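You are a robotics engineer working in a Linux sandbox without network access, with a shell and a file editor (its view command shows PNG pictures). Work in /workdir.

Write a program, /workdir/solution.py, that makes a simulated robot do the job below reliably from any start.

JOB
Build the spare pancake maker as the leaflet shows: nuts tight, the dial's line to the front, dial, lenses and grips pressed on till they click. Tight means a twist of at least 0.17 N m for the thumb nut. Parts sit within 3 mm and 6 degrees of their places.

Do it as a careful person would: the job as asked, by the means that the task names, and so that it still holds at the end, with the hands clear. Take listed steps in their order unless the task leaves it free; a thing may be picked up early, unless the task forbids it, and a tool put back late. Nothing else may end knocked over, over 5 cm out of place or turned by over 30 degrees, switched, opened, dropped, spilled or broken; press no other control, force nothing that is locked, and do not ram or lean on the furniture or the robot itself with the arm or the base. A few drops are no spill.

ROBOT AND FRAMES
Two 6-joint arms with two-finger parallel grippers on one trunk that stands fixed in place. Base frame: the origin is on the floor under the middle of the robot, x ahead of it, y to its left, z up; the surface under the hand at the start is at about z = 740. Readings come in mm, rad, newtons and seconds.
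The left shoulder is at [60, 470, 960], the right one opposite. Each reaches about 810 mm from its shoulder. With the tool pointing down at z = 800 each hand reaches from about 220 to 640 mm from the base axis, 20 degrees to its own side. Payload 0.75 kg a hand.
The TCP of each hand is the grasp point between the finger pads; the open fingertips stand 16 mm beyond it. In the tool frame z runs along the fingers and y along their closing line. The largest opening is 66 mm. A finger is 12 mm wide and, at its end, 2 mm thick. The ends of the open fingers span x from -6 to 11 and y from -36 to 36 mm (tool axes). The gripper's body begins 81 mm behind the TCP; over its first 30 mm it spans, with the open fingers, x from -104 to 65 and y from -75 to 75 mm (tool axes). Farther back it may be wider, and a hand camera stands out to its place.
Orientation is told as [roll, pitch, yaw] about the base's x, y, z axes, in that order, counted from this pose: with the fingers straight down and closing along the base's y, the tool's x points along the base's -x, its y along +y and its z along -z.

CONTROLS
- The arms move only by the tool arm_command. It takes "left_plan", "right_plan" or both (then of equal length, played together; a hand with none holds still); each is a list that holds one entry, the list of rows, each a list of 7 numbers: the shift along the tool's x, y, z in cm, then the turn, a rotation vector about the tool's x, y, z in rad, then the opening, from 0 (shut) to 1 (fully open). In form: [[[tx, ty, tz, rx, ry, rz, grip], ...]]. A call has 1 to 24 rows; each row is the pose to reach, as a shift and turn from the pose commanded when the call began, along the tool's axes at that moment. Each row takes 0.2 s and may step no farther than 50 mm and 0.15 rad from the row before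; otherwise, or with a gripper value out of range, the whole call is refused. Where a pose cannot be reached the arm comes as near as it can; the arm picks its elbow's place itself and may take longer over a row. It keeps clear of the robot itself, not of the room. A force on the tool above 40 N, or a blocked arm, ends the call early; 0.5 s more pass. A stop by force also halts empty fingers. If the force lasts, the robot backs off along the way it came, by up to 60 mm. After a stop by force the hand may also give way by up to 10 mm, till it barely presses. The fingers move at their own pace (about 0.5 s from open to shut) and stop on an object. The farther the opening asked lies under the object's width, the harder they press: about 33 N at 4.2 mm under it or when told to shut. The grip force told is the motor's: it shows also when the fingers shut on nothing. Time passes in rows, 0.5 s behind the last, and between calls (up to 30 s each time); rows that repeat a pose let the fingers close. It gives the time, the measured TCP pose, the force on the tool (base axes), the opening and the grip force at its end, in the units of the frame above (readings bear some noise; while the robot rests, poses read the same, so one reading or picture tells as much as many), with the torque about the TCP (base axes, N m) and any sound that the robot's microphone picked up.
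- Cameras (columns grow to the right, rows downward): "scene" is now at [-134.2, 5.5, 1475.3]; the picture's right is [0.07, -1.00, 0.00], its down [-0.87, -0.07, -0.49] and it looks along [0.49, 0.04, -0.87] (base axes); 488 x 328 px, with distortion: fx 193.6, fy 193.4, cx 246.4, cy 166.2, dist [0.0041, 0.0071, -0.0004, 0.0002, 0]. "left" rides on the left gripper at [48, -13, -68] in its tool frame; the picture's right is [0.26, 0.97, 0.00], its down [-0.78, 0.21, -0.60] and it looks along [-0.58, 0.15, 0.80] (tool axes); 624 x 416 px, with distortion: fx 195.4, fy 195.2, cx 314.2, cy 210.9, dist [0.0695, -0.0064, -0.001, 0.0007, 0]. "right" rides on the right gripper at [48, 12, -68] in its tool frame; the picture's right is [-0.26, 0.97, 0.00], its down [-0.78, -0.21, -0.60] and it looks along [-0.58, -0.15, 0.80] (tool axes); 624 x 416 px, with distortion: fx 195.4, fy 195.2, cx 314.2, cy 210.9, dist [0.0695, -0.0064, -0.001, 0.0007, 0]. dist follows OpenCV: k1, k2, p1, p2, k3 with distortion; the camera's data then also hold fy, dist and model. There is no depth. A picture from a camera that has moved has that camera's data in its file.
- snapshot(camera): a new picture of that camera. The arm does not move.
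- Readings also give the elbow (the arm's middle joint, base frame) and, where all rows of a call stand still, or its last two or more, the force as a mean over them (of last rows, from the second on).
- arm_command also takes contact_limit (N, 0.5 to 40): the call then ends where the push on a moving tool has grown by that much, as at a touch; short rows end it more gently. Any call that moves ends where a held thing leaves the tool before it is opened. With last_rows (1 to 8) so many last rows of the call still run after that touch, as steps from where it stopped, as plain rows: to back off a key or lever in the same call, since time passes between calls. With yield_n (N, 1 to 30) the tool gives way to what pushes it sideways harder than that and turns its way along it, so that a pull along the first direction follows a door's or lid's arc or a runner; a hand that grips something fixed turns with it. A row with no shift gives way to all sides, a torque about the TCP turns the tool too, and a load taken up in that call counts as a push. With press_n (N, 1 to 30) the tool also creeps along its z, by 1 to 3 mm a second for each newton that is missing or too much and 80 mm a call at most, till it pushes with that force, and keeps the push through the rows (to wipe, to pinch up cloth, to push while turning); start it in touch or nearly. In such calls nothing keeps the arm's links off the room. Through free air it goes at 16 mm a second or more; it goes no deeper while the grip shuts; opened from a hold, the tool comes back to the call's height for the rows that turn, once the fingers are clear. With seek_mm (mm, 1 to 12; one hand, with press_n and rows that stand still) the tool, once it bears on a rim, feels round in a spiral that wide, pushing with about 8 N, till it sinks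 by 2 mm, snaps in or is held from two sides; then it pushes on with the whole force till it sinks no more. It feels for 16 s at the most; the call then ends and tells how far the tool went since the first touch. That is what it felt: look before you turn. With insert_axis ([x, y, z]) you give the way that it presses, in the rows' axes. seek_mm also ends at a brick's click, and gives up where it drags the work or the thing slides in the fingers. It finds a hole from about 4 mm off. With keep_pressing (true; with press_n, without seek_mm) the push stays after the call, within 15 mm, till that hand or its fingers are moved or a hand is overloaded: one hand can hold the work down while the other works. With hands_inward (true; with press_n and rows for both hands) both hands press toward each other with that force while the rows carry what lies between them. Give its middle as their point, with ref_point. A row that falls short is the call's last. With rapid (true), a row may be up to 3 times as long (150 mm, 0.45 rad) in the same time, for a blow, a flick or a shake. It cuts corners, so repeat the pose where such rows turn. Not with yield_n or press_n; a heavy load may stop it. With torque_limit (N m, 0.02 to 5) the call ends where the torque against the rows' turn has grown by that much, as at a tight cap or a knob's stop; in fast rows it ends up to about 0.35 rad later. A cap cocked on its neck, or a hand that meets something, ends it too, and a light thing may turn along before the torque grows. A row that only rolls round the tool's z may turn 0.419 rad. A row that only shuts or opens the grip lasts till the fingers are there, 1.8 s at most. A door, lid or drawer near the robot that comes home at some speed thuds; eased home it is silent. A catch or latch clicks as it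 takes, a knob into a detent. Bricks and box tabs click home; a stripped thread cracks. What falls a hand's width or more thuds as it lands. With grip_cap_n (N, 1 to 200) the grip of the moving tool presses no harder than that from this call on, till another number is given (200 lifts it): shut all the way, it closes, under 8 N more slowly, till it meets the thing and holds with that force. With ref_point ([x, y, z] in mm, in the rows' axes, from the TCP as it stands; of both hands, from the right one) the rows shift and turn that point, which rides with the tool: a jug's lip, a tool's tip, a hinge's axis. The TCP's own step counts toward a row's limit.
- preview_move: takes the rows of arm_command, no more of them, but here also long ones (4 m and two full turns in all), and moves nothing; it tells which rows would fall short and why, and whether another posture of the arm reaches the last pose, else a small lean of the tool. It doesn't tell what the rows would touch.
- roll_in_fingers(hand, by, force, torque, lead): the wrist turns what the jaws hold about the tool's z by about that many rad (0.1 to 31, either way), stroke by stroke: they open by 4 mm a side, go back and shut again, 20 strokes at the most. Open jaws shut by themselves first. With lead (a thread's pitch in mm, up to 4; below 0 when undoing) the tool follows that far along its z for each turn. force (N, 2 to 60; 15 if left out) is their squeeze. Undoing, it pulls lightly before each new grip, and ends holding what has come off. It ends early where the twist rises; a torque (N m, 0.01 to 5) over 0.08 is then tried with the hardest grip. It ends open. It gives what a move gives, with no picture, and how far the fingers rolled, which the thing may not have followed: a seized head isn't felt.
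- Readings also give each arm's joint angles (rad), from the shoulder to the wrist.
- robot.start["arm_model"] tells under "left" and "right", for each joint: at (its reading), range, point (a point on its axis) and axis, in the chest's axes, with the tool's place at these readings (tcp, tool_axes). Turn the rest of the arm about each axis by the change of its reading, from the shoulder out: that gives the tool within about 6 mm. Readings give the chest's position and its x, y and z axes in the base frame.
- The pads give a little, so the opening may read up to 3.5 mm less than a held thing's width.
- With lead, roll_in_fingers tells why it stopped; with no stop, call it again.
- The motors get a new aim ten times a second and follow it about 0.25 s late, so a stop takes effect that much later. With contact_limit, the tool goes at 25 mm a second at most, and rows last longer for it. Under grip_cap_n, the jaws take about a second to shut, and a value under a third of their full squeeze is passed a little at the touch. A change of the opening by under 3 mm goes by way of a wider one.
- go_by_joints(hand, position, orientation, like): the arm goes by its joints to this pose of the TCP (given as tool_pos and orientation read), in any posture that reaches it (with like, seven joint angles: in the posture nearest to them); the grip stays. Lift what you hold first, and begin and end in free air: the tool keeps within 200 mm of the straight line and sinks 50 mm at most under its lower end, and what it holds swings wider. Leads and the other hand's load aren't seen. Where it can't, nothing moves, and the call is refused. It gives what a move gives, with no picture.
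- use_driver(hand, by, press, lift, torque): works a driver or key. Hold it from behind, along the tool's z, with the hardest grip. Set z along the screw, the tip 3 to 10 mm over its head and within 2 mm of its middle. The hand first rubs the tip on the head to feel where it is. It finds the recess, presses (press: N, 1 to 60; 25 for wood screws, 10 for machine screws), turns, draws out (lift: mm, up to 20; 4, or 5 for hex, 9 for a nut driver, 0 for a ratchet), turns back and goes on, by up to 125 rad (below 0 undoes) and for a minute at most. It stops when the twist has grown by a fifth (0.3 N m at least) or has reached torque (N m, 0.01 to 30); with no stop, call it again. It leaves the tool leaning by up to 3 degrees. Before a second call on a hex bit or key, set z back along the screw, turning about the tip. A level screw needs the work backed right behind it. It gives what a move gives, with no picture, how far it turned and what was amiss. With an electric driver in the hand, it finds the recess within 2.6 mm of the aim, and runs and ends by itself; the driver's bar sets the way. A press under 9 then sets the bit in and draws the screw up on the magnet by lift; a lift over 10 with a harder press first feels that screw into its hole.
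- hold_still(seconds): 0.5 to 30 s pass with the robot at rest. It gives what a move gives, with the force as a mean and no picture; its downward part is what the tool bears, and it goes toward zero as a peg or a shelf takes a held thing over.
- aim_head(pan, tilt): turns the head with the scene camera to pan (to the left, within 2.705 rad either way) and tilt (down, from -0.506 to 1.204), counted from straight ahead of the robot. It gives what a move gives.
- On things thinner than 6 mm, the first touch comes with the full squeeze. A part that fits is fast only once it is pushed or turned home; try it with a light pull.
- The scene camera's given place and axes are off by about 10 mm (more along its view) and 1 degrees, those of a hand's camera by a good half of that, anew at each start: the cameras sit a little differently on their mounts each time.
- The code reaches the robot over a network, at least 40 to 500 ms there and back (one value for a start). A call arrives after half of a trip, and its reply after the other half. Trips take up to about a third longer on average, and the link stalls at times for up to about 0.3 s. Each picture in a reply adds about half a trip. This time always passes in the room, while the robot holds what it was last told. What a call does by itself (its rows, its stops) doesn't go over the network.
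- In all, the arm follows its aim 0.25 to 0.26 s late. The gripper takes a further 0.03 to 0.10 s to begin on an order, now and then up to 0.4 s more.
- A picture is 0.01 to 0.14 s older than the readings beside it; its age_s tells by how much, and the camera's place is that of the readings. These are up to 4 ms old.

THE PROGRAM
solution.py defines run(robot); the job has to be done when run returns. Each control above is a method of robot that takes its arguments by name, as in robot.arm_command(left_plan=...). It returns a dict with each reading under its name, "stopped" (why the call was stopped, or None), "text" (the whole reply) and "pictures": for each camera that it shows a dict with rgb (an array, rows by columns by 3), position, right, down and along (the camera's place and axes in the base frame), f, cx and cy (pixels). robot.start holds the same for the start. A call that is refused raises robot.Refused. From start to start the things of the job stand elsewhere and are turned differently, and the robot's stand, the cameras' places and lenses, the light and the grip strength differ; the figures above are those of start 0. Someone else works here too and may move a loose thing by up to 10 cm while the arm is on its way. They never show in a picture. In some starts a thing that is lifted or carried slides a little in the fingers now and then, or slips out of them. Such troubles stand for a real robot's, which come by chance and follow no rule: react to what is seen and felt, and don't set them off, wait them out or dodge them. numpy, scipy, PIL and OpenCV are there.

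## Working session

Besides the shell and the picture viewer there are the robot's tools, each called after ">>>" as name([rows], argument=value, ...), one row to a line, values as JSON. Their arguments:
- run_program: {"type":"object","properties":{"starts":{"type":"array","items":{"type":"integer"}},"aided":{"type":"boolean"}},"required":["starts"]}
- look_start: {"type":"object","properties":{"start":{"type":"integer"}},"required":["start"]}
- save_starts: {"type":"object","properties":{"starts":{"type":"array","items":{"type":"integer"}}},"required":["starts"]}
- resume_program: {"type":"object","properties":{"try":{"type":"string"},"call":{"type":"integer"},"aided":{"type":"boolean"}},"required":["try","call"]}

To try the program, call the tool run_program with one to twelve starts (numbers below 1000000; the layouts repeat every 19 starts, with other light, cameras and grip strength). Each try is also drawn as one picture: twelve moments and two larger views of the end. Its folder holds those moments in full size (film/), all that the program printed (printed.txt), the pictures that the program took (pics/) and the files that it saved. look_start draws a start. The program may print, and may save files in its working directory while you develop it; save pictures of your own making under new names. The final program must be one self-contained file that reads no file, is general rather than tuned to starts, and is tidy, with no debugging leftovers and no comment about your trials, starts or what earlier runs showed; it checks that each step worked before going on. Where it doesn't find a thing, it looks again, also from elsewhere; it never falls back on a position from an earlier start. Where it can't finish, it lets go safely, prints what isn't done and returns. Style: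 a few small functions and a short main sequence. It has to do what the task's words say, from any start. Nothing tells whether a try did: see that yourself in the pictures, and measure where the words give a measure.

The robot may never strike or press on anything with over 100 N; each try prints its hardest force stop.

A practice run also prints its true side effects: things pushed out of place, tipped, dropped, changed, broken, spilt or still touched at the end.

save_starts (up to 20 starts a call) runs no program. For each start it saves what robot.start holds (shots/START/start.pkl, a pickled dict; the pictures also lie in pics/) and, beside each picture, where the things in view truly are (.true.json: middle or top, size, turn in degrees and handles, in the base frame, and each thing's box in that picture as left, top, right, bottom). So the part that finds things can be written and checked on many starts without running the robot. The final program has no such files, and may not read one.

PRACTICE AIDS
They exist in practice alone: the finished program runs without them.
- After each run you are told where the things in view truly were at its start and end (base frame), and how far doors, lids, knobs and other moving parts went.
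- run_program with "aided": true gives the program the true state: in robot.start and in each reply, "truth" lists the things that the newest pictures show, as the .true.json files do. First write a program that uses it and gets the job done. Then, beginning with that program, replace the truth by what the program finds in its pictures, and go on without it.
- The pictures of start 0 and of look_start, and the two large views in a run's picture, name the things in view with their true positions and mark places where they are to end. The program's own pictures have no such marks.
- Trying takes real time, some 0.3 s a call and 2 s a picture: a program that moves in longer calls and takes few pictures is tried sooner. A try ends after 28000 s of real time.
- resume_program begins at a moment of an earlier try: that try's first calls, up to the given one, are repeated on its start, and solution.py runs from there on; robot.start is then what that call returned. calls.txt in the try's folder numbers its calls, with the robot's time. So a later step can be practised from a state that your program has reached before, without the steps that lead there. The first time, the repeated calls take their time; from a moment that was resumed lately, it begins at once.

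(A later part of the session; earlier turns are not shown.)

View /workdir/v/a.png

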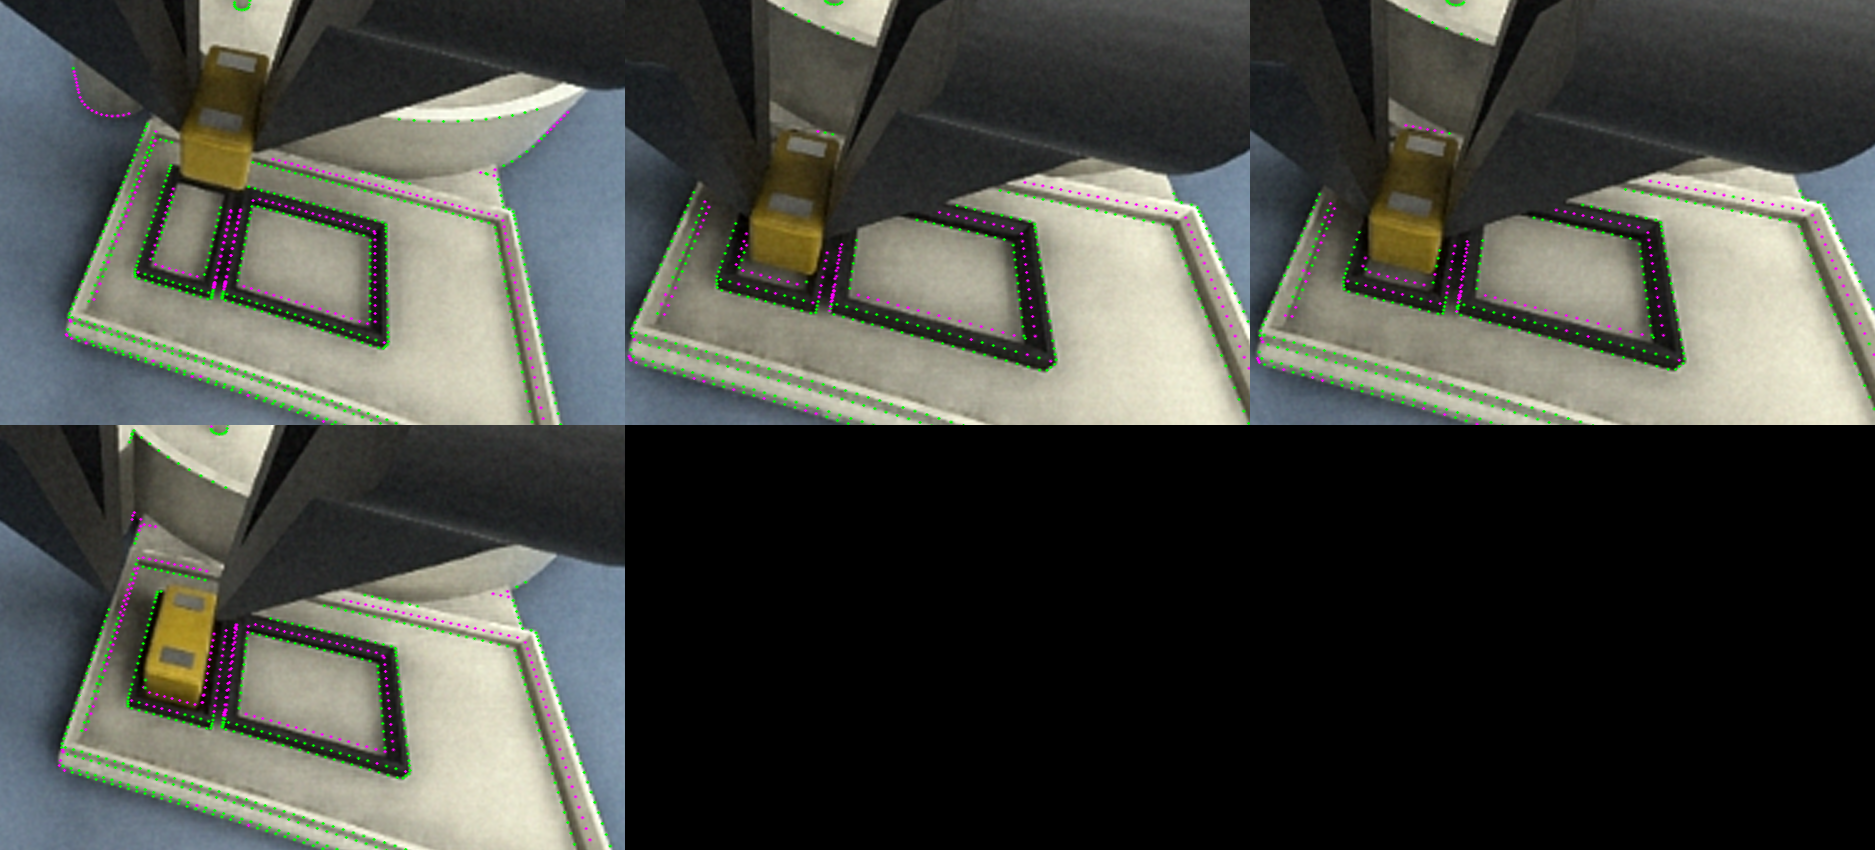

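View /workdir/v/b.png

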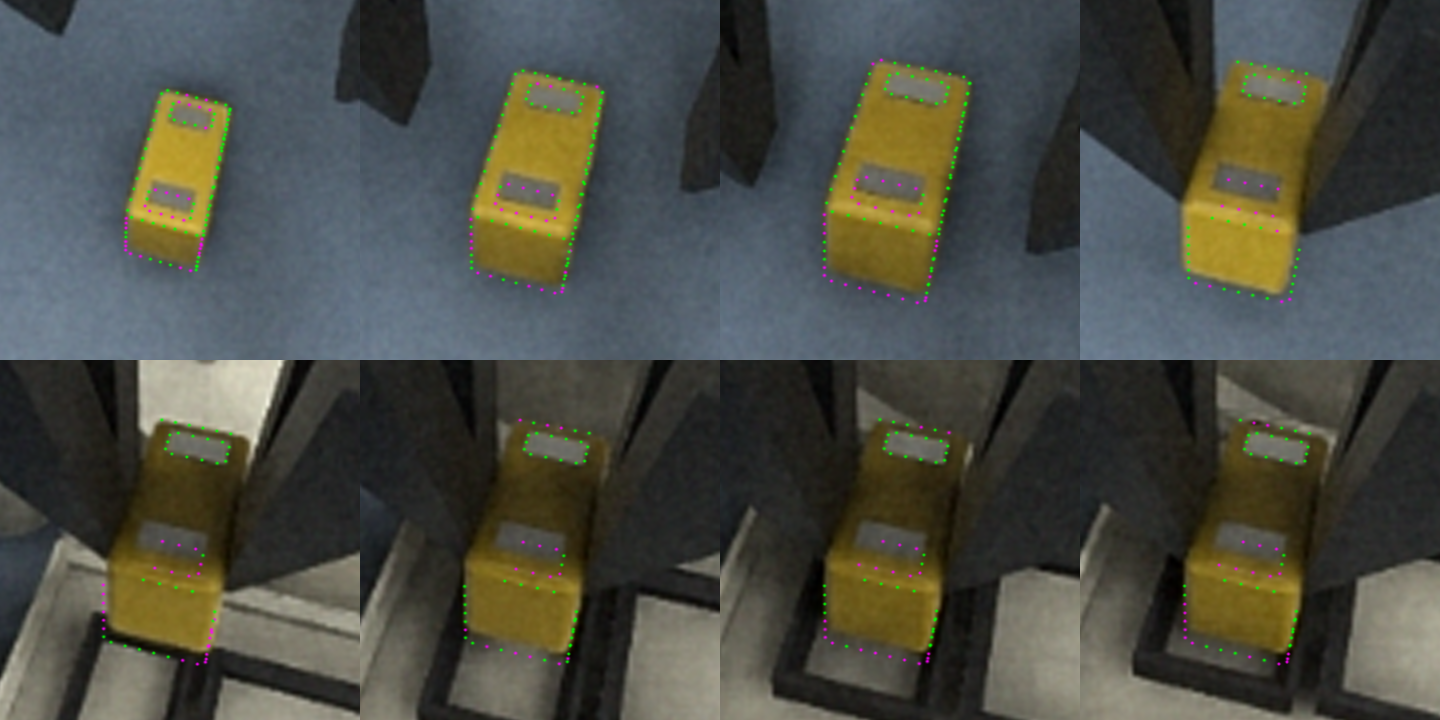

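```bash
cd /workdir && wc -l src/*.py x/*.py && cat build.sh
```

```text
   84 src/a_geometry.py
  159 src/b_solids.py
   64 src/c_parts.py
  149 src/d_vision.py
  126 src/e_arm.py
   64 src/f_world.py
  126 src/g_hand.py
  104 src/i_plan.py
   39 x/data.py
   56 x/e1.py
   19 x/e2.py
   26 x/e3.py
   66 x/lib.py
   33 x/servo.py
 1115 total
#!/bin/bash
# usage: build.sh [extra dev file]
cd /workdir; cat src/[a-y]_*.py "$@" > solution.py; python -m py_compile solution.py
```

```bash
cd /workdir && cat src/a_geometry.py src/b_solids.py src/c_parts.py
```

```text
"""Builds the spare pancake maker in the leaflet's order.

The joints read some degrees wrong, so every grasp and every fit is steered by the hand's camera: the edges of
simple solid models of the parts are matched to the picture. Lengths are in mm, angles in rad, poses are 4 x 4.
"""
import functools
import itertools
import math
from dataclasses import dataclass, field

import cv2
import numpy as np
from scipy.spatial import cKDTree
from scipy.spatial.transform import Rotation

TABLE = 740.0
UP = np.array([0.0, 0.0, 1.0])


class Trouble(Exception):
    """A step did not work."""


# ---------------------------------------------------------------- poses

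def turn(vector):
    return cv2.Rodrigues(np.asarray(vector, float))[0]


def turn_vector(rotation):
    return Rotation.from_matrix(rotation[:3, :3]).as_rotvec()


def pose(place=(0, 0, 0), rotation=np.eye(3)):
    result = np.eye(4)
    result[:3, :3], result[:3, 3] = rotation, place
    return result


def upright(x, y, z=TABLE, yaw=0.0):
    return pose((x, y, z), turn((0, 0, yaw)))


def inverse(frame):
    return pose(-frame[:3, :3].T @ frame[:3, 3], frame[:3, :3].T)


def carry(frame, points):
    return np.asarray(points, float) @ frame[:3, :3].T + frame[:3, 3]


def nudged(frame, step):
    """The frame shifted by step[:3] and turned by step[3:], along its own axes."""
    return frame @ pose(step[:3], turn(step[3:]))


def step_between(first, second):
    relative = inverse(first) @ second
    return np.r_[relative[:3, 3], turn_vector(relative)]


def shifted(frame, shift):
    return pose(frame[:3, 3] + shift, frame[:3, :3])


def yaw_of(frame):
    return math.atan2(frame[1, 0], frame[0, 0])


def wrap(angle, period=2 * math.pi):
    return (angle + period / 2) % period - period / 2


def norm(vectors):
    return np.linalg.norm(vectors, axis=-1)


def unit(vectors):
    return vectors / (norm(vectors)[..., None] + 1e-12)


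def polar(radius, degrees):
    return radius * math.cos(math.radians(degrees)), radius * math.sin(math.radians(degrees))


# ---------------------------------------------------------------- solids: their edges, and where rays enter them

PAINT = 0.02


def spaced(length):
    count = int(np.clip(round(length / 2.0), 3, 150))
    return (np.arange(count)[:, None] + 0.5) / count


def line(start, end):
    start, end = np.asarray(start, float), np.asarray(end, float)
    share = spaced(norm(end - start))
    return np.c_[start + share * (end - start), np.tile(unit(end - start), (len(share), 1))]


def circle(centre, radius, z):
    angle = 2 * math.pi * spaced(max(2 * math.pi * radius, 32))
    return np.c_[centre + radius * np.c_[np.cos(angle), np.sin(angle)], 0 * angle + z,
                 -np.sin(angle), np.cos(angle), 0 * angle]


def within_radius(offset, rays, radius):
    """The stretch of each ray that lies within the radius of an axis; offset and rays are square to that axis."""
    a, b = (rays ** 2).sum(-1) + 1e-12, (rays * offset).sum(-1)
    square = b * b - a * ((offset ** 2).sum(-1) - radius ** 2)
    root = np.sqrt(np.maximum(square, 0))
    return np.where(square > 0, (-b - root) / a, np.inf), (-b + root) / a


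def within_heights(eye, rays, low, high):
    ends = (np.array([[low], [high]]) - eye[2]) / (rays[:, 2] + 1e-12)
    return ends.min(0), ends.max(0)


class Round:
    """An upright cylinder or tube. One with no height is a painted disc; a smooth one shows only its outline."""

    def __init__(self, colour, radius, low, high, at=(0, 0), bore=0.0, smooth=False):
        self.colour, self.radius, self.low, self.high, self.bore = colour, radius, low, max(high, low + PAINT), bore
        self.at, self.smooth = np.array(at, float), smooth

    def edges(self, eye):
        result = [circle(self.at, radius, self.high) for radius in (self.radius, self.bore) if radius]
        if self.high - self.low > 1:
            result.append(circle(self.at, self.radius, self.low))
            away = eye[:2] - self.at
            spread = math.degrees(math.acos(min(self.radius / norm(away), 1)))
            for side in (-spread, spread):
                foot = self.at + polar(self.radius + 0.02, math.degrees(math.atan2(away[1], away[0])) + side)
                result.append(line((*foot, self.low), (*foot, self.high)))
        return np.vstack(result)

    def enter(self, eye, rays):
        top, bottom = within_heights(eye, rays, self.low, self.high)
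        near, far = within_radius(eye[:2] - self.at, rays[:, :2], self.radius)
        depth = np.maximum(top, near)
        if self.bore:
            inside, wall = within_radius(eye[:2] - self.at, rays[:, :2], self.bore)
            depth = np.where((inside < depth) & (depth < wall), wall, depth)
        return np.where((depth < np.minimum(bottom, far)) & (depth > 0), depth, np.inf), depth == top


class Prism:
    """An upright convex prism, its corners counter-clockwise. One with no height is a painted patch."""
    smooth = False

    def __init__(self, colour, corners, low, high):
        self.colour, self.corners, self.low, self.high = colour, np.array(corners, float), low, max(high, low + PAINT)

    def edges(self, eye):
        result = []
        for a, b in zip(self.corners, np.roll(self.corners, -1, 0)):
            result.append(line((*a, self.high), (*b, self.high)))
            if self.high - self.low > 1:
                result += [line((*a, self.low), (*b, self.low)), line((*a, self.low), (*a, self.high))]
        return np.vstack(result)

    def enter(self, eye, rays):
        top, bottom = within_heights(eye, rays, self.low, self.high)
        outward = (np.roll(self.corners, -1, 0) - self.corners)[:, ::-1] * (1, -1)
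        rate = rays[:, :2] @ outward.T + 1e-12
        crossing = ((self.corners - eye[:2]) * outward).sum(1) / rate
        depth = np.maximum(top, np.where(rate < 0, crossing, -np.inf).max(1))
        leave = np.minimum(bottom, np.where(rate > 0, crossing, np.inf).min(1))
        return np.where((depth < leave) & (depth > 0), depth, np.inf), depth == top


class Rod:
    """A bent round rod along a level path."""
    smooth = False

    def __init__(self, colour, radius, path, z):
        self.colour, self.radius, self.path = colour, radius, np.array([(*point, z) for point in path], float)

    def edges(self, eye):
        axis = np.vstack([line(a, b) for a, b in zip(self.path, self.path[1:])])
        side = unit(np.cross(axis[:, 3:], eye - axis[:, :3])) * (self.radius + 0.05)
        return np.vstack([np.c_[axis[:, :3] + sign * side, axis[:, 3:]] for sign in (-1, 1)])

    def enter(self, eye, rays):
        along, length = unit(np.diff(self.path, axis=0)), norm(np.diff(self.path, axis=0))
        offset = eye - self.path[:-1]
        start, rate = (offset * along).sum(1), rays @ along.T
        depth = within_radius(offset - start[:, None] * along, rays[:, None] - rate[..., None] * along, self.radius)[0]
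        reach = start + rate * np.minimum(depth, 1e6)
        depth = np.where((reach > -0.5) & (reach < length + 0.5) & (depth > 0), depth, np.inf).min(1)
        return depth, np.ones(len(rays), bool)


class Blade:
    """A fan of triangles round its first corner. Only the edges between the given corners count as its outline."""
    smooth = False

    def __init__(self, colour, corners, outline):
        self.colour, self.corners, self.outline = colour, np.array(corners, float), outline

    def edges(self, eye):
        return np.vstack([line(self.corners[a], self.corners[b]) for a, b in self.outline])

    def enter(self, eye, rays):
        depth = np.full(len(rays), np.inf)
        for b, c in zip(self.corners[1:], self.corners[2:]):
            shares = rays @ np.linalg.inv(np.array([self.corners[0], b, c]) - eye)
            depth = np.minimum(depth, np.where((shares > 0).all(1), 1 / (shares.sum(1) + 1e-12), np.inf))
        return depth, np.ones(len(rays), bool)


def box(colour, width, depth, low, high, at=(0, 0)):
    return Prism(colour, np.array([(-1, -1), (1, -1), (1, 1), (-1, 1)]) * (width / 2, depth / 2) + at, low, high)


def cap(colour, radius, height, bevel):
    """A cylinder with a rounded upper edge."""
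    return [Round(colour, radius - bevel * inward, 0, height - bevel * down, smooth=True)
            for inward, down in ((0, 0.8), (0.3, 0.28), (0.8, 0))]


def frame_of_bars(colour, width, depth, wall, low, high, at):
    """Four bars round an opening of that width and depth."""
    x, y = at
    return ([box(colour, width + 2 * wall, wall, low, high, (x, y + s * (depth + wall) / 2)) for s in (-1, 1)]
            + [box(colour, wall, depth, low, high, (x + s * (width + wall) / 2, y)) for s in (-1, 1)])


def first_hit(bodies, eye, rays):
    """How far along each ray the first of the (solids, pose) bodies lies, its colour there, and a number per face."""
    depth, colour = np.full(len(rays), np.inf), np.tile(np.array(BLUE, float), (len(rays), 1))
    face = np.zeros(len(rays), int)
    for number, (solids, frame) in enumerate(bodies):
        local_eye, local_rays = carry(inverse(frame), eye), rays @ frame[:3, :3]
        for index, solid in enumerate(solids):
            entry, on_top = solid.enter(local_eye, local_rays)
            nearer = np.flatnonzero(entry < depth)
            depth[nearer] = entry[nearer]
            face[nearer] = 1000 * number + 1 + (0 if solid.smooth else 1 + 2 * index + on_top[nearer])
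            colour[nearer] = np.where(on_top[nearer], 1.0, 0.65)[:, None] * solid.colour
    return depth, colour, face

# ---------------------------------------------------------------- the parts; x to the right, y to the back, z up

BLUE, CREAM, WHITE, BLACK, DARK = (110, 135, 165), (220, 216, 195), (225, 225, 215), (35, 35, 35), (70, 66, 66)
YELLOW, BROWN, TEAL, RED, GREEN = (190, 155, 25), (110, 70, 55), (50, 120, 120), (190, 35, 25), (35, 135, 55)
GREY, METAL = (150, 150, 150), (np.nan,) * 3
SIDES = (-1, 1)
PINS = [polar(45, angle) for angle in (90, 210, 330)]
STUDS = [polar(108, angle) for angle in (225, 45)]
PEGS = [(-113.4, 0), (113.4, 0)]
PANEL = -126.0


WEDGE = [(5.95, 0, 16), (-3.85, -0.4, 15), (-29.65, 6.6, -57), (16.05, 21.5, -34)]
KNUCKLE = [(x, y, z) for y in (3, 24) for x, z in ((16, -34), (23.5, -43), (27.5, -54), (26, -66), (-27, -57), (-27, -85))]


def on_finger(points, side, opening):
    return (np.array(points) + (0, opening / 2, 0)) * (1, side, 1)


def ear(degrees, outline):
    corners = [(radius, -half) for radius, half in outline] + [(radius, half) for radius, half in outline[::-1]]
    return Prism(DARK, np.array(corners) @ turn((0, 0, math.radians(degrees)))[:2, :2].T, 0, 4.8)


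def element_path():
    half = [(11, -75), (11, -63), (17.1, -55.9)] + [polar(58, angle) for angle in np.linspace(-66.4, 90, 12)]
    return half + [(-x, y) for x, y in half[-2::-1]]


MODELS = {
    "fingers": [Blade(BLACK, on_finger(WEDGE, s, 65.9), ((0, 1), (1, 2), (0, 3))) for s in SIDES],
    "housing": [Round(CREAM, 95, 6.3, 44, bore=90.8), Round(CREAM, 90.8, 6.3, 12),
                box(CREAM, 115, 79, 6.3, 11.6, (0, -119.5)),
                *frame_of_bars(CREAM, 106.8, 54.7, 3.5, 11.6, 16.3, (0, PANEL)),
                *frame_of_bars(BLACK, 35.4, 25.5, 2.9, 11.6, 16.3, (0, PANEL)),
                *frame_of_bars(BLACK, 15.4, 27.5, 2.9, 11.6, 16.3, (-34.1, PANEL)),
                *[Round(CREAM, 14.4, 6.3, 44, at) for at in STUDS], *[Round(METAL, 3, 44, 58, at) for at in STUDS],
                *[Round(METAL, 3.2, 12, 32, at) for at in PINS],
                box(CREAM, 41, 12, 12, 32.4, (0, -81.6)), box(CREAM, 7, 12, 32.4, 42.6, (0, -81.6)),
                *[box(YELLOW, 8, 12, 32.4, 32.4, (11 * s, -81.6)) for s in SIDES]],
    "fuse": [box(YELLOW, 14, 26, 0, 16), *[box(GREY, 8.5, 4.5, 16, 16, (0, 8.2 * s)) for s in SIDES]],
    "thermostat": [box(BROWN, 34, 24, 0, 22), box(WHITE, 31, 5.4, 22, 22, (0, -8.2)), Round(METAL, 3, 22, 40),
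                   *[box(YELLOW, 6.3, 7.5, 14, 15, (9.1 * s, 15.75)) for s in SIDES]],
    "cover": [box(TEAL, 106, 54, 0, 26), Round(BLACK, 4.6, 26, 26),
              *[Round(colour, radius, 26, top, (36 * s, 0)) for s, colour in zip(SIDES, (RED, GREEN))
                for radius, top in ((11, 26), (3.3, 36))],
              *[Round(WHITE, radius, 26, 26, polar(20.6, angle))
                for angle, radius in ((270, 1), (200, 1.45), (130, 2), (60, 2.5))]],
    "green lens": cap(GREEN, 8, 16, 3),
    "red lens": cap(RED, 8, 16, 3),
    "dial": [Round(BLACK, 14, 0, 16), box(WHITE, 3.2, 11.5, 16, 16, (0, -7.5))],
    "shield": [Round(METAL, 72, 0, 9.5, bore=70.5), Round(METAL, 70.5, 0, 1.5), Round(METAL, 11, 1.5, 25),
               *[Round(BLACK, 4.4, 1.5, 1.5, at) for at in PINS]],
    "insulator": [Round(WHITE, 17, 0, 17.5), Round(WHITE, 7.5, 17.5, 27), Round(BLACK, 3.9, 27, 27)],
    "element": [Rod(DARK, 3.9, element_path(), 4), *[Rod(YELLOW, 3.9, [(11 * s, -75), (11 * s, -87)], 4) for s in SIDES]],
    "plate": [Round(DARK, 95, 0, 9, bore=92), Round(DARK, 92, 0, 5),
              *[ear(angle, ((90, 18.5), (122, 11.8), (125.7, 5))) for angle in (0, 180)],
              *[ear(angle, ((90, 16.6), (116, 11), (121, 4.9))) for angle in (45, 225)],
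              *[Round(METAL, 5.2, 4.8, 31, at) for at in PEGS], *[Round(BLUE, 4, 4.8, 4.8, at) for at in STUDS]],
    "nut": [Round(METAL, 12, 3, 14.7), Round(BLACK, 3.2, 14.7, 14.7)],
    "grip": cap(TEAL, 13, 34, 4),
}
```

```bash
cd /workdir && cat src/d_vision.py src/e_arm.py
```

```text
# ---------------------------------------------------------------- matching models to a picture

class View:
    """A picture with its lens. Points and poses are given in the camera's frame."""

    def __init__(self, picture, hidden=None):
        self.rgb = cv2.GaussianBlur(picture["rgb"].astype(np.float32), (0, 0), 0.6)
        self.focal = np.array([picture["f"], picture["fy"]])
        self.centre = np.array([picture["cx"], picture["cy"]])
        self.distortion = np.array(picture["dist"], float)
        self.told = pose(picture["position"], np.array([picture[k] for k in ("right", "down", "along")]).T)
        self.told[:3, :3] = turn(turn_vector(self.told))
        self.hidden = np.zeros(self.rgb.shape[:2], bool) if hidden is None else hidden

    def project(self, points):
        flat = np.clip(points[..., :2] / np.maximum(points[..., 2:], 1.0), -2.2, 2.2)
        x, y = flat[..., 0], flat[..., 1]
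        k1, k2, p1, p2, k3 = self.distortion
        r = x * x + y * y
        gain = 1 + r * (k1 + r * (k2 + r * k3))
        bent = np.stack([x * gain + 2 * p1 * x * y + p2 * (r + 2 * x * x),
                         y * gain + p1 * (r + 2 * y * y) + 2 * p2 * x * y], -1)
        return bent * self.focal + self.centre

    def rays(self, pixels):
        wanted = np.asarray(pixels, float)
        rays = np.concatenate([(wanted - self.centre) / self.focal, np.ones_like(wanted[..., :1])], -1)
        for _ in range(12):
            rays[..., :2] += 0.8 * (wanted - self.project(rays)) / self.focal
        return rays

    def shows(self, points, margin=3):
        pixels = np.rint(self.project(points)).astype(int)
        limit = np.array(self.hidden.shape[::-1]) - 1
        inside = ((pixels >= margin) & (pixels <= limit - margin)).all(-1) & (points[..., 2] > 15)
        pixels = np.clip(pixels, 0, limit)
        return inside & ~self.hidden[pixels[..., 1], pixels[..., 0]]

    def colours(self, pixels, image=None):
        return cv2.remap(self.rgb if image is None else image, pixels.astype(np.float32), None, cv2.INTER_LINEAR,
                         borderMode=cv2.BORDER_REPLICATE)


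class Outline:
    """The visible edges of a body, each with the step in colour that is expected across it."""

    def __init__(self, view, solids, frame, others=()):
        edges = np.vstack([solid.edges(inverse(frame)[:3, 3]) for solid in solids])
        index = np.flatnonzero(view.shows(carry(frame, edges[:, :3])))
        points, tangents = carry(frame, edges[index, :3]), edges[index, 3:] @ frame[:3, :3].T
        across = np.cross(points, tangents)
        aside = unit(across) * norm(points)[:, None] * 0.003
        bodies = [(solids, frame), *others]
        hits = first_hit(bodies, np.zeros(3), np.vstack([points, points + aside, points - aside]))
        depth, colour, face = (np.split(values, 3) for values in hits)
        step = colour[1] - colour[2]
        shiny = np.isnan(step).any(1)
        keep = (depth[0] > 1 - 0.5 / norm(points)) & (norm(across) > 0.3 * norm(points))
        keep &= (face[1] != face[2]) & (shiny | (norm(np.nan_to_num(step)) > 20))
        self.view, self.index, self.points, self.shiny = view, index[keep], edges[index[keep], :3], shiny[keep]
        self.step = unit(np.nan_to_num(step[keep]))
        pixels = view.project(points[keep])
        self.tangent = unit(view.project(points[keep] + 0.1 * tangents[keep]) - pixels)
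        self.normal = self.tangent[:, ::-1] * (-1, 1)
        self.normal *= np.sign(((view.project((points + aside)[keep]) - pixels) * self.normal).sum(1))[:, None]

    def pixels(self, frame):
        return self.view.project(carry(frame, self.points))

    def motion(self, frame):
        """How the edge pixels move with the six small steps of the body: edges x 2 x 6."""
        sizes = np.array([0.01] * 3 + [1e-4] * 3)
        moved = np.stack([self.pixels(nudged(frame, step)) for step in np.diag(sizes)], -1)
        return (moved - self.pixels(frame)[..., None]) / sizes

    def response(self, change):
        """How well changes in colour (edges x places x 3) agree with the expected steps."""
        along = (change * self.step[:, None]).sum(-1)
        return np.where(self.shiny[:, None], 0.8 * norm(change), along)

    def match(self, frame, reach):
        """For each edge point: how far along its normal the picture's edge lies, and how clear it is (0 to 1)."""
        offsets = np.arange(-reach - 1.5, reach + 1.6, 0.5)
        spots = self.pixels(frame)[:, None] + offsets[:, None] * self.normal[:, None]
        profile = sum(self.view.colours(spots + k * self.tangent[:, None]) for k in (-1, 0, 1)) / 3
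        strength, offsets = self.response(profile[:, 2:] - profile[:, :-2]), offsets[1:-1]
        before, middle, after = strength[:, :-2], strength[:, 1:-1], strength[:, 2:]
        peaks = np.where((middle >= before) & (middle > after) & (middle > 0), middle, 0)
        best = (np.sqrt(peaks) * np.exp(-0.5 * (offsets[1:-1] / reach) ** 2)).argmax(1)
        a, b, c, peak = (values[np.arange(len(best)), best] for values in (before, middle, after, peaks))
        fine = np.clip(0.5 * (a - c) / np.minimum(a - 2 * b + c, -1e-6), -1, 1)
        return offsets[1:-1][best] + 0.5 * fine, np.clip((peak - 3) / 12, 0, 1)

    def likely_steps(self, frame, spread, count):
        """The best few of many poses drawn from the covariance, as steps from the frame."""
        steps = np.random.default_rng(0).multivariate_normal(np.zeros(6), 1.5 * spread, 3000)
        steps[0] = 0
        some = np.unique(np.linspace(0, len(self.points) - 1, 160).astype(int))
        shifts = self.motion(frame)[some] @ steps.T
        blur = np.clip(shifts.std(2).mean() / 6, 0.8, 2.5)
        soft = cv2.GaussianBlur(self.view.rgb, (0, 0), blur)
        spots, normal = self.pixels(frame)[some, None] + shifts.transpose(0, 2, 1), self.normal[some, None] * blur
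        change = self.view.colours(spots + normal, soft) - self.view.colours(spots - normal, soft)
        strength = np.where(self.shiny[some, None], 0.8 * norm(change), (change * self.step[some, None]).sum(-1))
        order, chosen = np.argsort(-np.tanh(strength / 50).sum(0)), []
        for k in order[:200]:
            if len(chosen) < count and all(np.abs(shifts[..., k] - shifts[..., j]).mean() > blur for j in chosen):
                chosen.append(k)
        return steps[chosen]


@dataclass
class Fit:
    frame: np.ndarray
    information: np.ndarray
    quality: float
    edges: int


def refine(view, solids, start, expected, spread, others):
    """Pulls the model's edges onto the picture's, held near the expected pose by the covariance."""
    frame, stiffness, information, quality = start, np.linalg.inv(spread), np.zeros((6, 6)), 0.0
    for number, reach in enumerate((4, 3, 2.5, 2, 1.5, 1.5)):
        if number in (0, 3):
            outline = Outline(view, solids, frame, others)
        if len(outline.points) < 10:
            return Fit(frame, np.zeros((6, 6)), 0.0, 0)
        offset, clear = outline.match(frame, reach)
        slope = (outline.motion(frame) * outline.normal[..., None]).sum(1)
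        step, drift = np.zeros(6), step_between(expected, frame)
        for _ in range(4):
            weight = clear / (1 + ((offset - slope @ step) / (0.35 * reach)) ** 2) ** 2
            weight *= 4 / (1 + len(weight) / 100)
            information = (slope.T * weight) @ slope
            step = np.linalg.solve(information + stiffness, slope.T @ (weight * offset) - stiffness @ drift)
        frame = nudged(frame, step)
        quality = np.mean(np.sqrt(clear) * np.exp(-((offset - slope @ step) / 0.9) ** 2))
    return Fit(frame, information, quality, len(outline.points))


def fit(view, solids, expected, spread, others=(), tries=3):
    """Finds a body in the picture, given its expected pose and the covariance of that pose."""
    outline = Outline(view, solids, expected, others)
    if len(outline.points) < 10:
        return Fit(expected, np.zeros((6, 6)), 0.0, 0)
    starts = [nudged(expected, step) for step in outline.likely_steps(expected, spread, tries)]
    return max((refine(view, solids, start, expected, spread, others) for start in starts), key=lambda f: f.quality)


# ---------------------------------------------------------------- the arm: kinematics and motion

SHOULDERS = {"left": np.array([60.0, 470.0, 960.0]), "right": np.array([60.0, -470.0, 960.0])}
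UPPER_ARM, FOREARM, WRIST_TO_TOOL = np.array([60.0, 0.0, 300.0]), 299.7, 199.7
LOWEST = np.array([-2.9, -1.7, 0.42, -2.0, 0.35, -2.95])
HIGHEST = np.array([2.9, 1.15, 2.9, 2.0, 2.1, 2.95])
STIFFNESS = np.array([43, 265, 227, 10, 37, 10.4]) * 1000
FRICTION = np.array([5.0, 12.0, 10.0, 2.0, 2.5, 3.0]) / 1000
MIRROR = {"left": np.array([-1, 1, 1, -1, 1, -1]), "right": np.ones(6)}
DOWN = np.diag([-1.0, 1.0, -1.0])
FULL_OPENING = 66.0


def about_y(angle):
    return turn((0, angle, 0))


def about_z(angle):
    return turn((0, 0, angle))


def tool_pose(side, joints):
    upper = about_z(joints[0]) @ about_y(joints[1])
    fore = upper @ about_y(joints[2])
    tool = fore @ about_z(joints[3]) @ about_y(joints[4]) @ about_z(joints[5])
    return pose(SHOULDERS[side] + upper @ UPPER_ARM + fore[:, 2] * FOREARM + tool[:, 2] * WRIST_TO_TOOL, tool)


def joint_angles(side, tool):
    """The elbow-up posture for a tool pose. Beyond the reach the elbow comes out straight."""
    wrist = tool[:3, 3] - tool[:3, 2] * WRIST_TO_TOOL - SHOULDERS[side]
    upper, crank = norm(UPPER_ARM), math.atan2(UPPER_ARM[0], UPPER_ARM[2])
    bend = math.acos(np.clip((wrist @ wrist - upper ** 2 - FOREARM ** 2) / (2 * upper * FOREARM), -1, 1))
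    swing = math.atan2(wrist[1], wrist[0])
    lift = math.atan2(norm(wrist[:2]), wrist[2]) - math.atan2(FOREARM * math.sin(bend), upper + FOREARM * math.cos(bend))
    hand = (about_z(swing) @ about_y(lift + bend)).T @ tool[:3, :3]
    return np.array([swing, lift - crank, bend + crank, math.atan2(hand[1, 2], hand[0, 2]),
                     math.acos(np.clip(hand[2, 2], -1, 1)), math.atan2(hand[2, 1], -hand[2, 0])])


def jacobian(side, joints, point):
    """How a point of the tool shifts, and how the tool turns, with each joint; in the base's axes."""
    tool, moved = tool_pose(side, joints), [tool_pose(side, joints + step) for step in 1e-5 * np.eye(6)]
    return np.array([np.r_[carry(other, point) - carry(tool, point), turn_vector(other[:3, :3] @ tool[:3, :3].T)]
                     for other in moved]).T / 1e-5


def own_sag(joints):
    """How far the command must lead each joint to bear the arm's weight."""
    reach = 60 * math.cos(joints[1]) + 300 * math.sin(joints[1]) + 300 * math.sin(joints[1] + joints[2])
    return np.array([0, -4e-5 * reach, -0.011 * math.sin(joints[1] + joints[2]), 0, 0, 0])


def hand_pose(side, place, yaw, lean=0.0):
    """Fingers down, turned by yaw, their tips leaning away from the shoulder."""
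    outward = unit(np.r_[np.asarray(place, float)[:2] - SHOULDERS[side][:2], 0])
    return pose(place, turn(lean * np.cross(outward, UP)) @ about_z(yaw) @ DOWN)


class Arm:
    """Moves one arm in terms of its joint readings."""

    def __init__(self, robot, side):
        self.robot, self.side, self.grip, self.sounds = robot, side, 1.0, []
        self.note(robot.start)
        self.aim, self.bias = self.joints, np.zeros(6)

    def note(self, reply):
        """Takes in a reply. The joint readings are coarse, so they are blended with the tool's pose."""
        self.reply, self.opening = reply, reply[self.side + "_opening"]
        joints = np.delete(reply[self.side + "_joint angles"], 2) * MIRROR[self.side]
        tool, slopes = tool_pose(self.side, joints), jacobian(self.side, joints, np.zeros(3))
        spin = Rotation.from_euler("xyz", reply[self.side + "_orientation"]).as_matrix() @ DOWN @ tool[:3, :3].T
        miss = np.r_[reply[self.side + "_tool_pos"] - tool[:3, 3], turn_vector(spin)]
        self.joints = joints + slopes.T @ np.linalg.solve(slopes @ slopes.T + np.diag([300 ** 2] * 3 + [4] * 3), miss)

    def play(self, postures, **options):
        """Commands one row per posture. Returns why the arm stopped, if it did."""
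        for first in range(0, len(postures), 24):
            start, chunk = tool_pose(self.side, self.aim), postures[first:first + 24]
            rows = [[*(step_between(start, tool_pose(self.side, joints)) / (10, 10, 10, 1, 1, 1)).tolist(), self.grip]
                    for joints in chunk]
            self.note(self.robot.arm_command(**{self.side + "_plan": [rows]}, **options))
            self.aim = chunk[-1]
            if self.reply["stopped"] or "out of reach" in self.reply["text"]:
                self.aim = self.joints
                return self.reply["stopped"] or "out of reach"
        return None

    def rows(self, corners, pace=1.0):
        """Postures from the commanded one on through the corners, no farther apart than a row may step."""
        corners = np.array([self.aim, *np.clip(corners, LOWEST - 0.05, HIGHEST + 0.05)])
        fine = np.vstack([corners[:1]] + [np.linspace(a, b, 5)[1:] for a, b in zip(corners, corners[1:])])
        tools = [tool_pose(self.side, joints) for joints in fine]
        steps = np.array([step_between(a, b) for a, b in zip(tools, tools[1:])])
        clock = np.r_[0, np.cumsum(np.maximum(norm(steps[:, :3]) / 44, norm(steps[:, 3:]) / 0.135) / pace + 1e-6)]
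        ticks = np.linspace(0, clock[-1], int(clock[-1]) + 2)[1:]
        return list(np.array([np.interp(ticks, clock, column) for column in fine.T]).T)

    def jump(self, joints):
        """Goes to a posture in free air. Afterwards the commanded pose is known, whatever it was before."""
        tool, like = tool_pose(self.side, joints), np.insert(joints * MIRROR[self.side], 2, 0.0)
        spin = Rotation.from_matrix(tool[:3, :3] @ DOWN).as_euler("xyz")
        self.note(self.robot.go_by_joints(hand=self.side, position=tool[:3, 3].tolist(), orientation=spin.tolist(),
                                          like=like.tolist()))
        self.aim = joints

    def set_opening(self, width):
        self.grip = float(np.clip(width / FULL_OPENING, 0, 1))
        self.play([self.aim] * 3)

    def balanced(self, joints):
        """The command that holds a posture."""
        return joints + own_sag(joints) + self.bias

    def give(self, force, point):
        """How far the command must lead the joints for a point of the tool to push with that force."""
        return jacobian(self.side, self.joints, point)[:3].T @ force / STIFFNESS

    def step(self, goal, moving, learn=True, pace=0.5):
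        """Drives the chosen joints through their friction to the goal, then lets the command come to rest."""
        pushed = self.balanced(goal) + np.sign(goal - self.joints) * FRICTION * moving
        self.play(self.rows([pushed], pace) + [pushed] * 2 + [self.balanced(goal)])
        if learn:
            self.bias += np.clip(goal - self.joints, -FRICTION, FRICTION) * moving * 0.8
```

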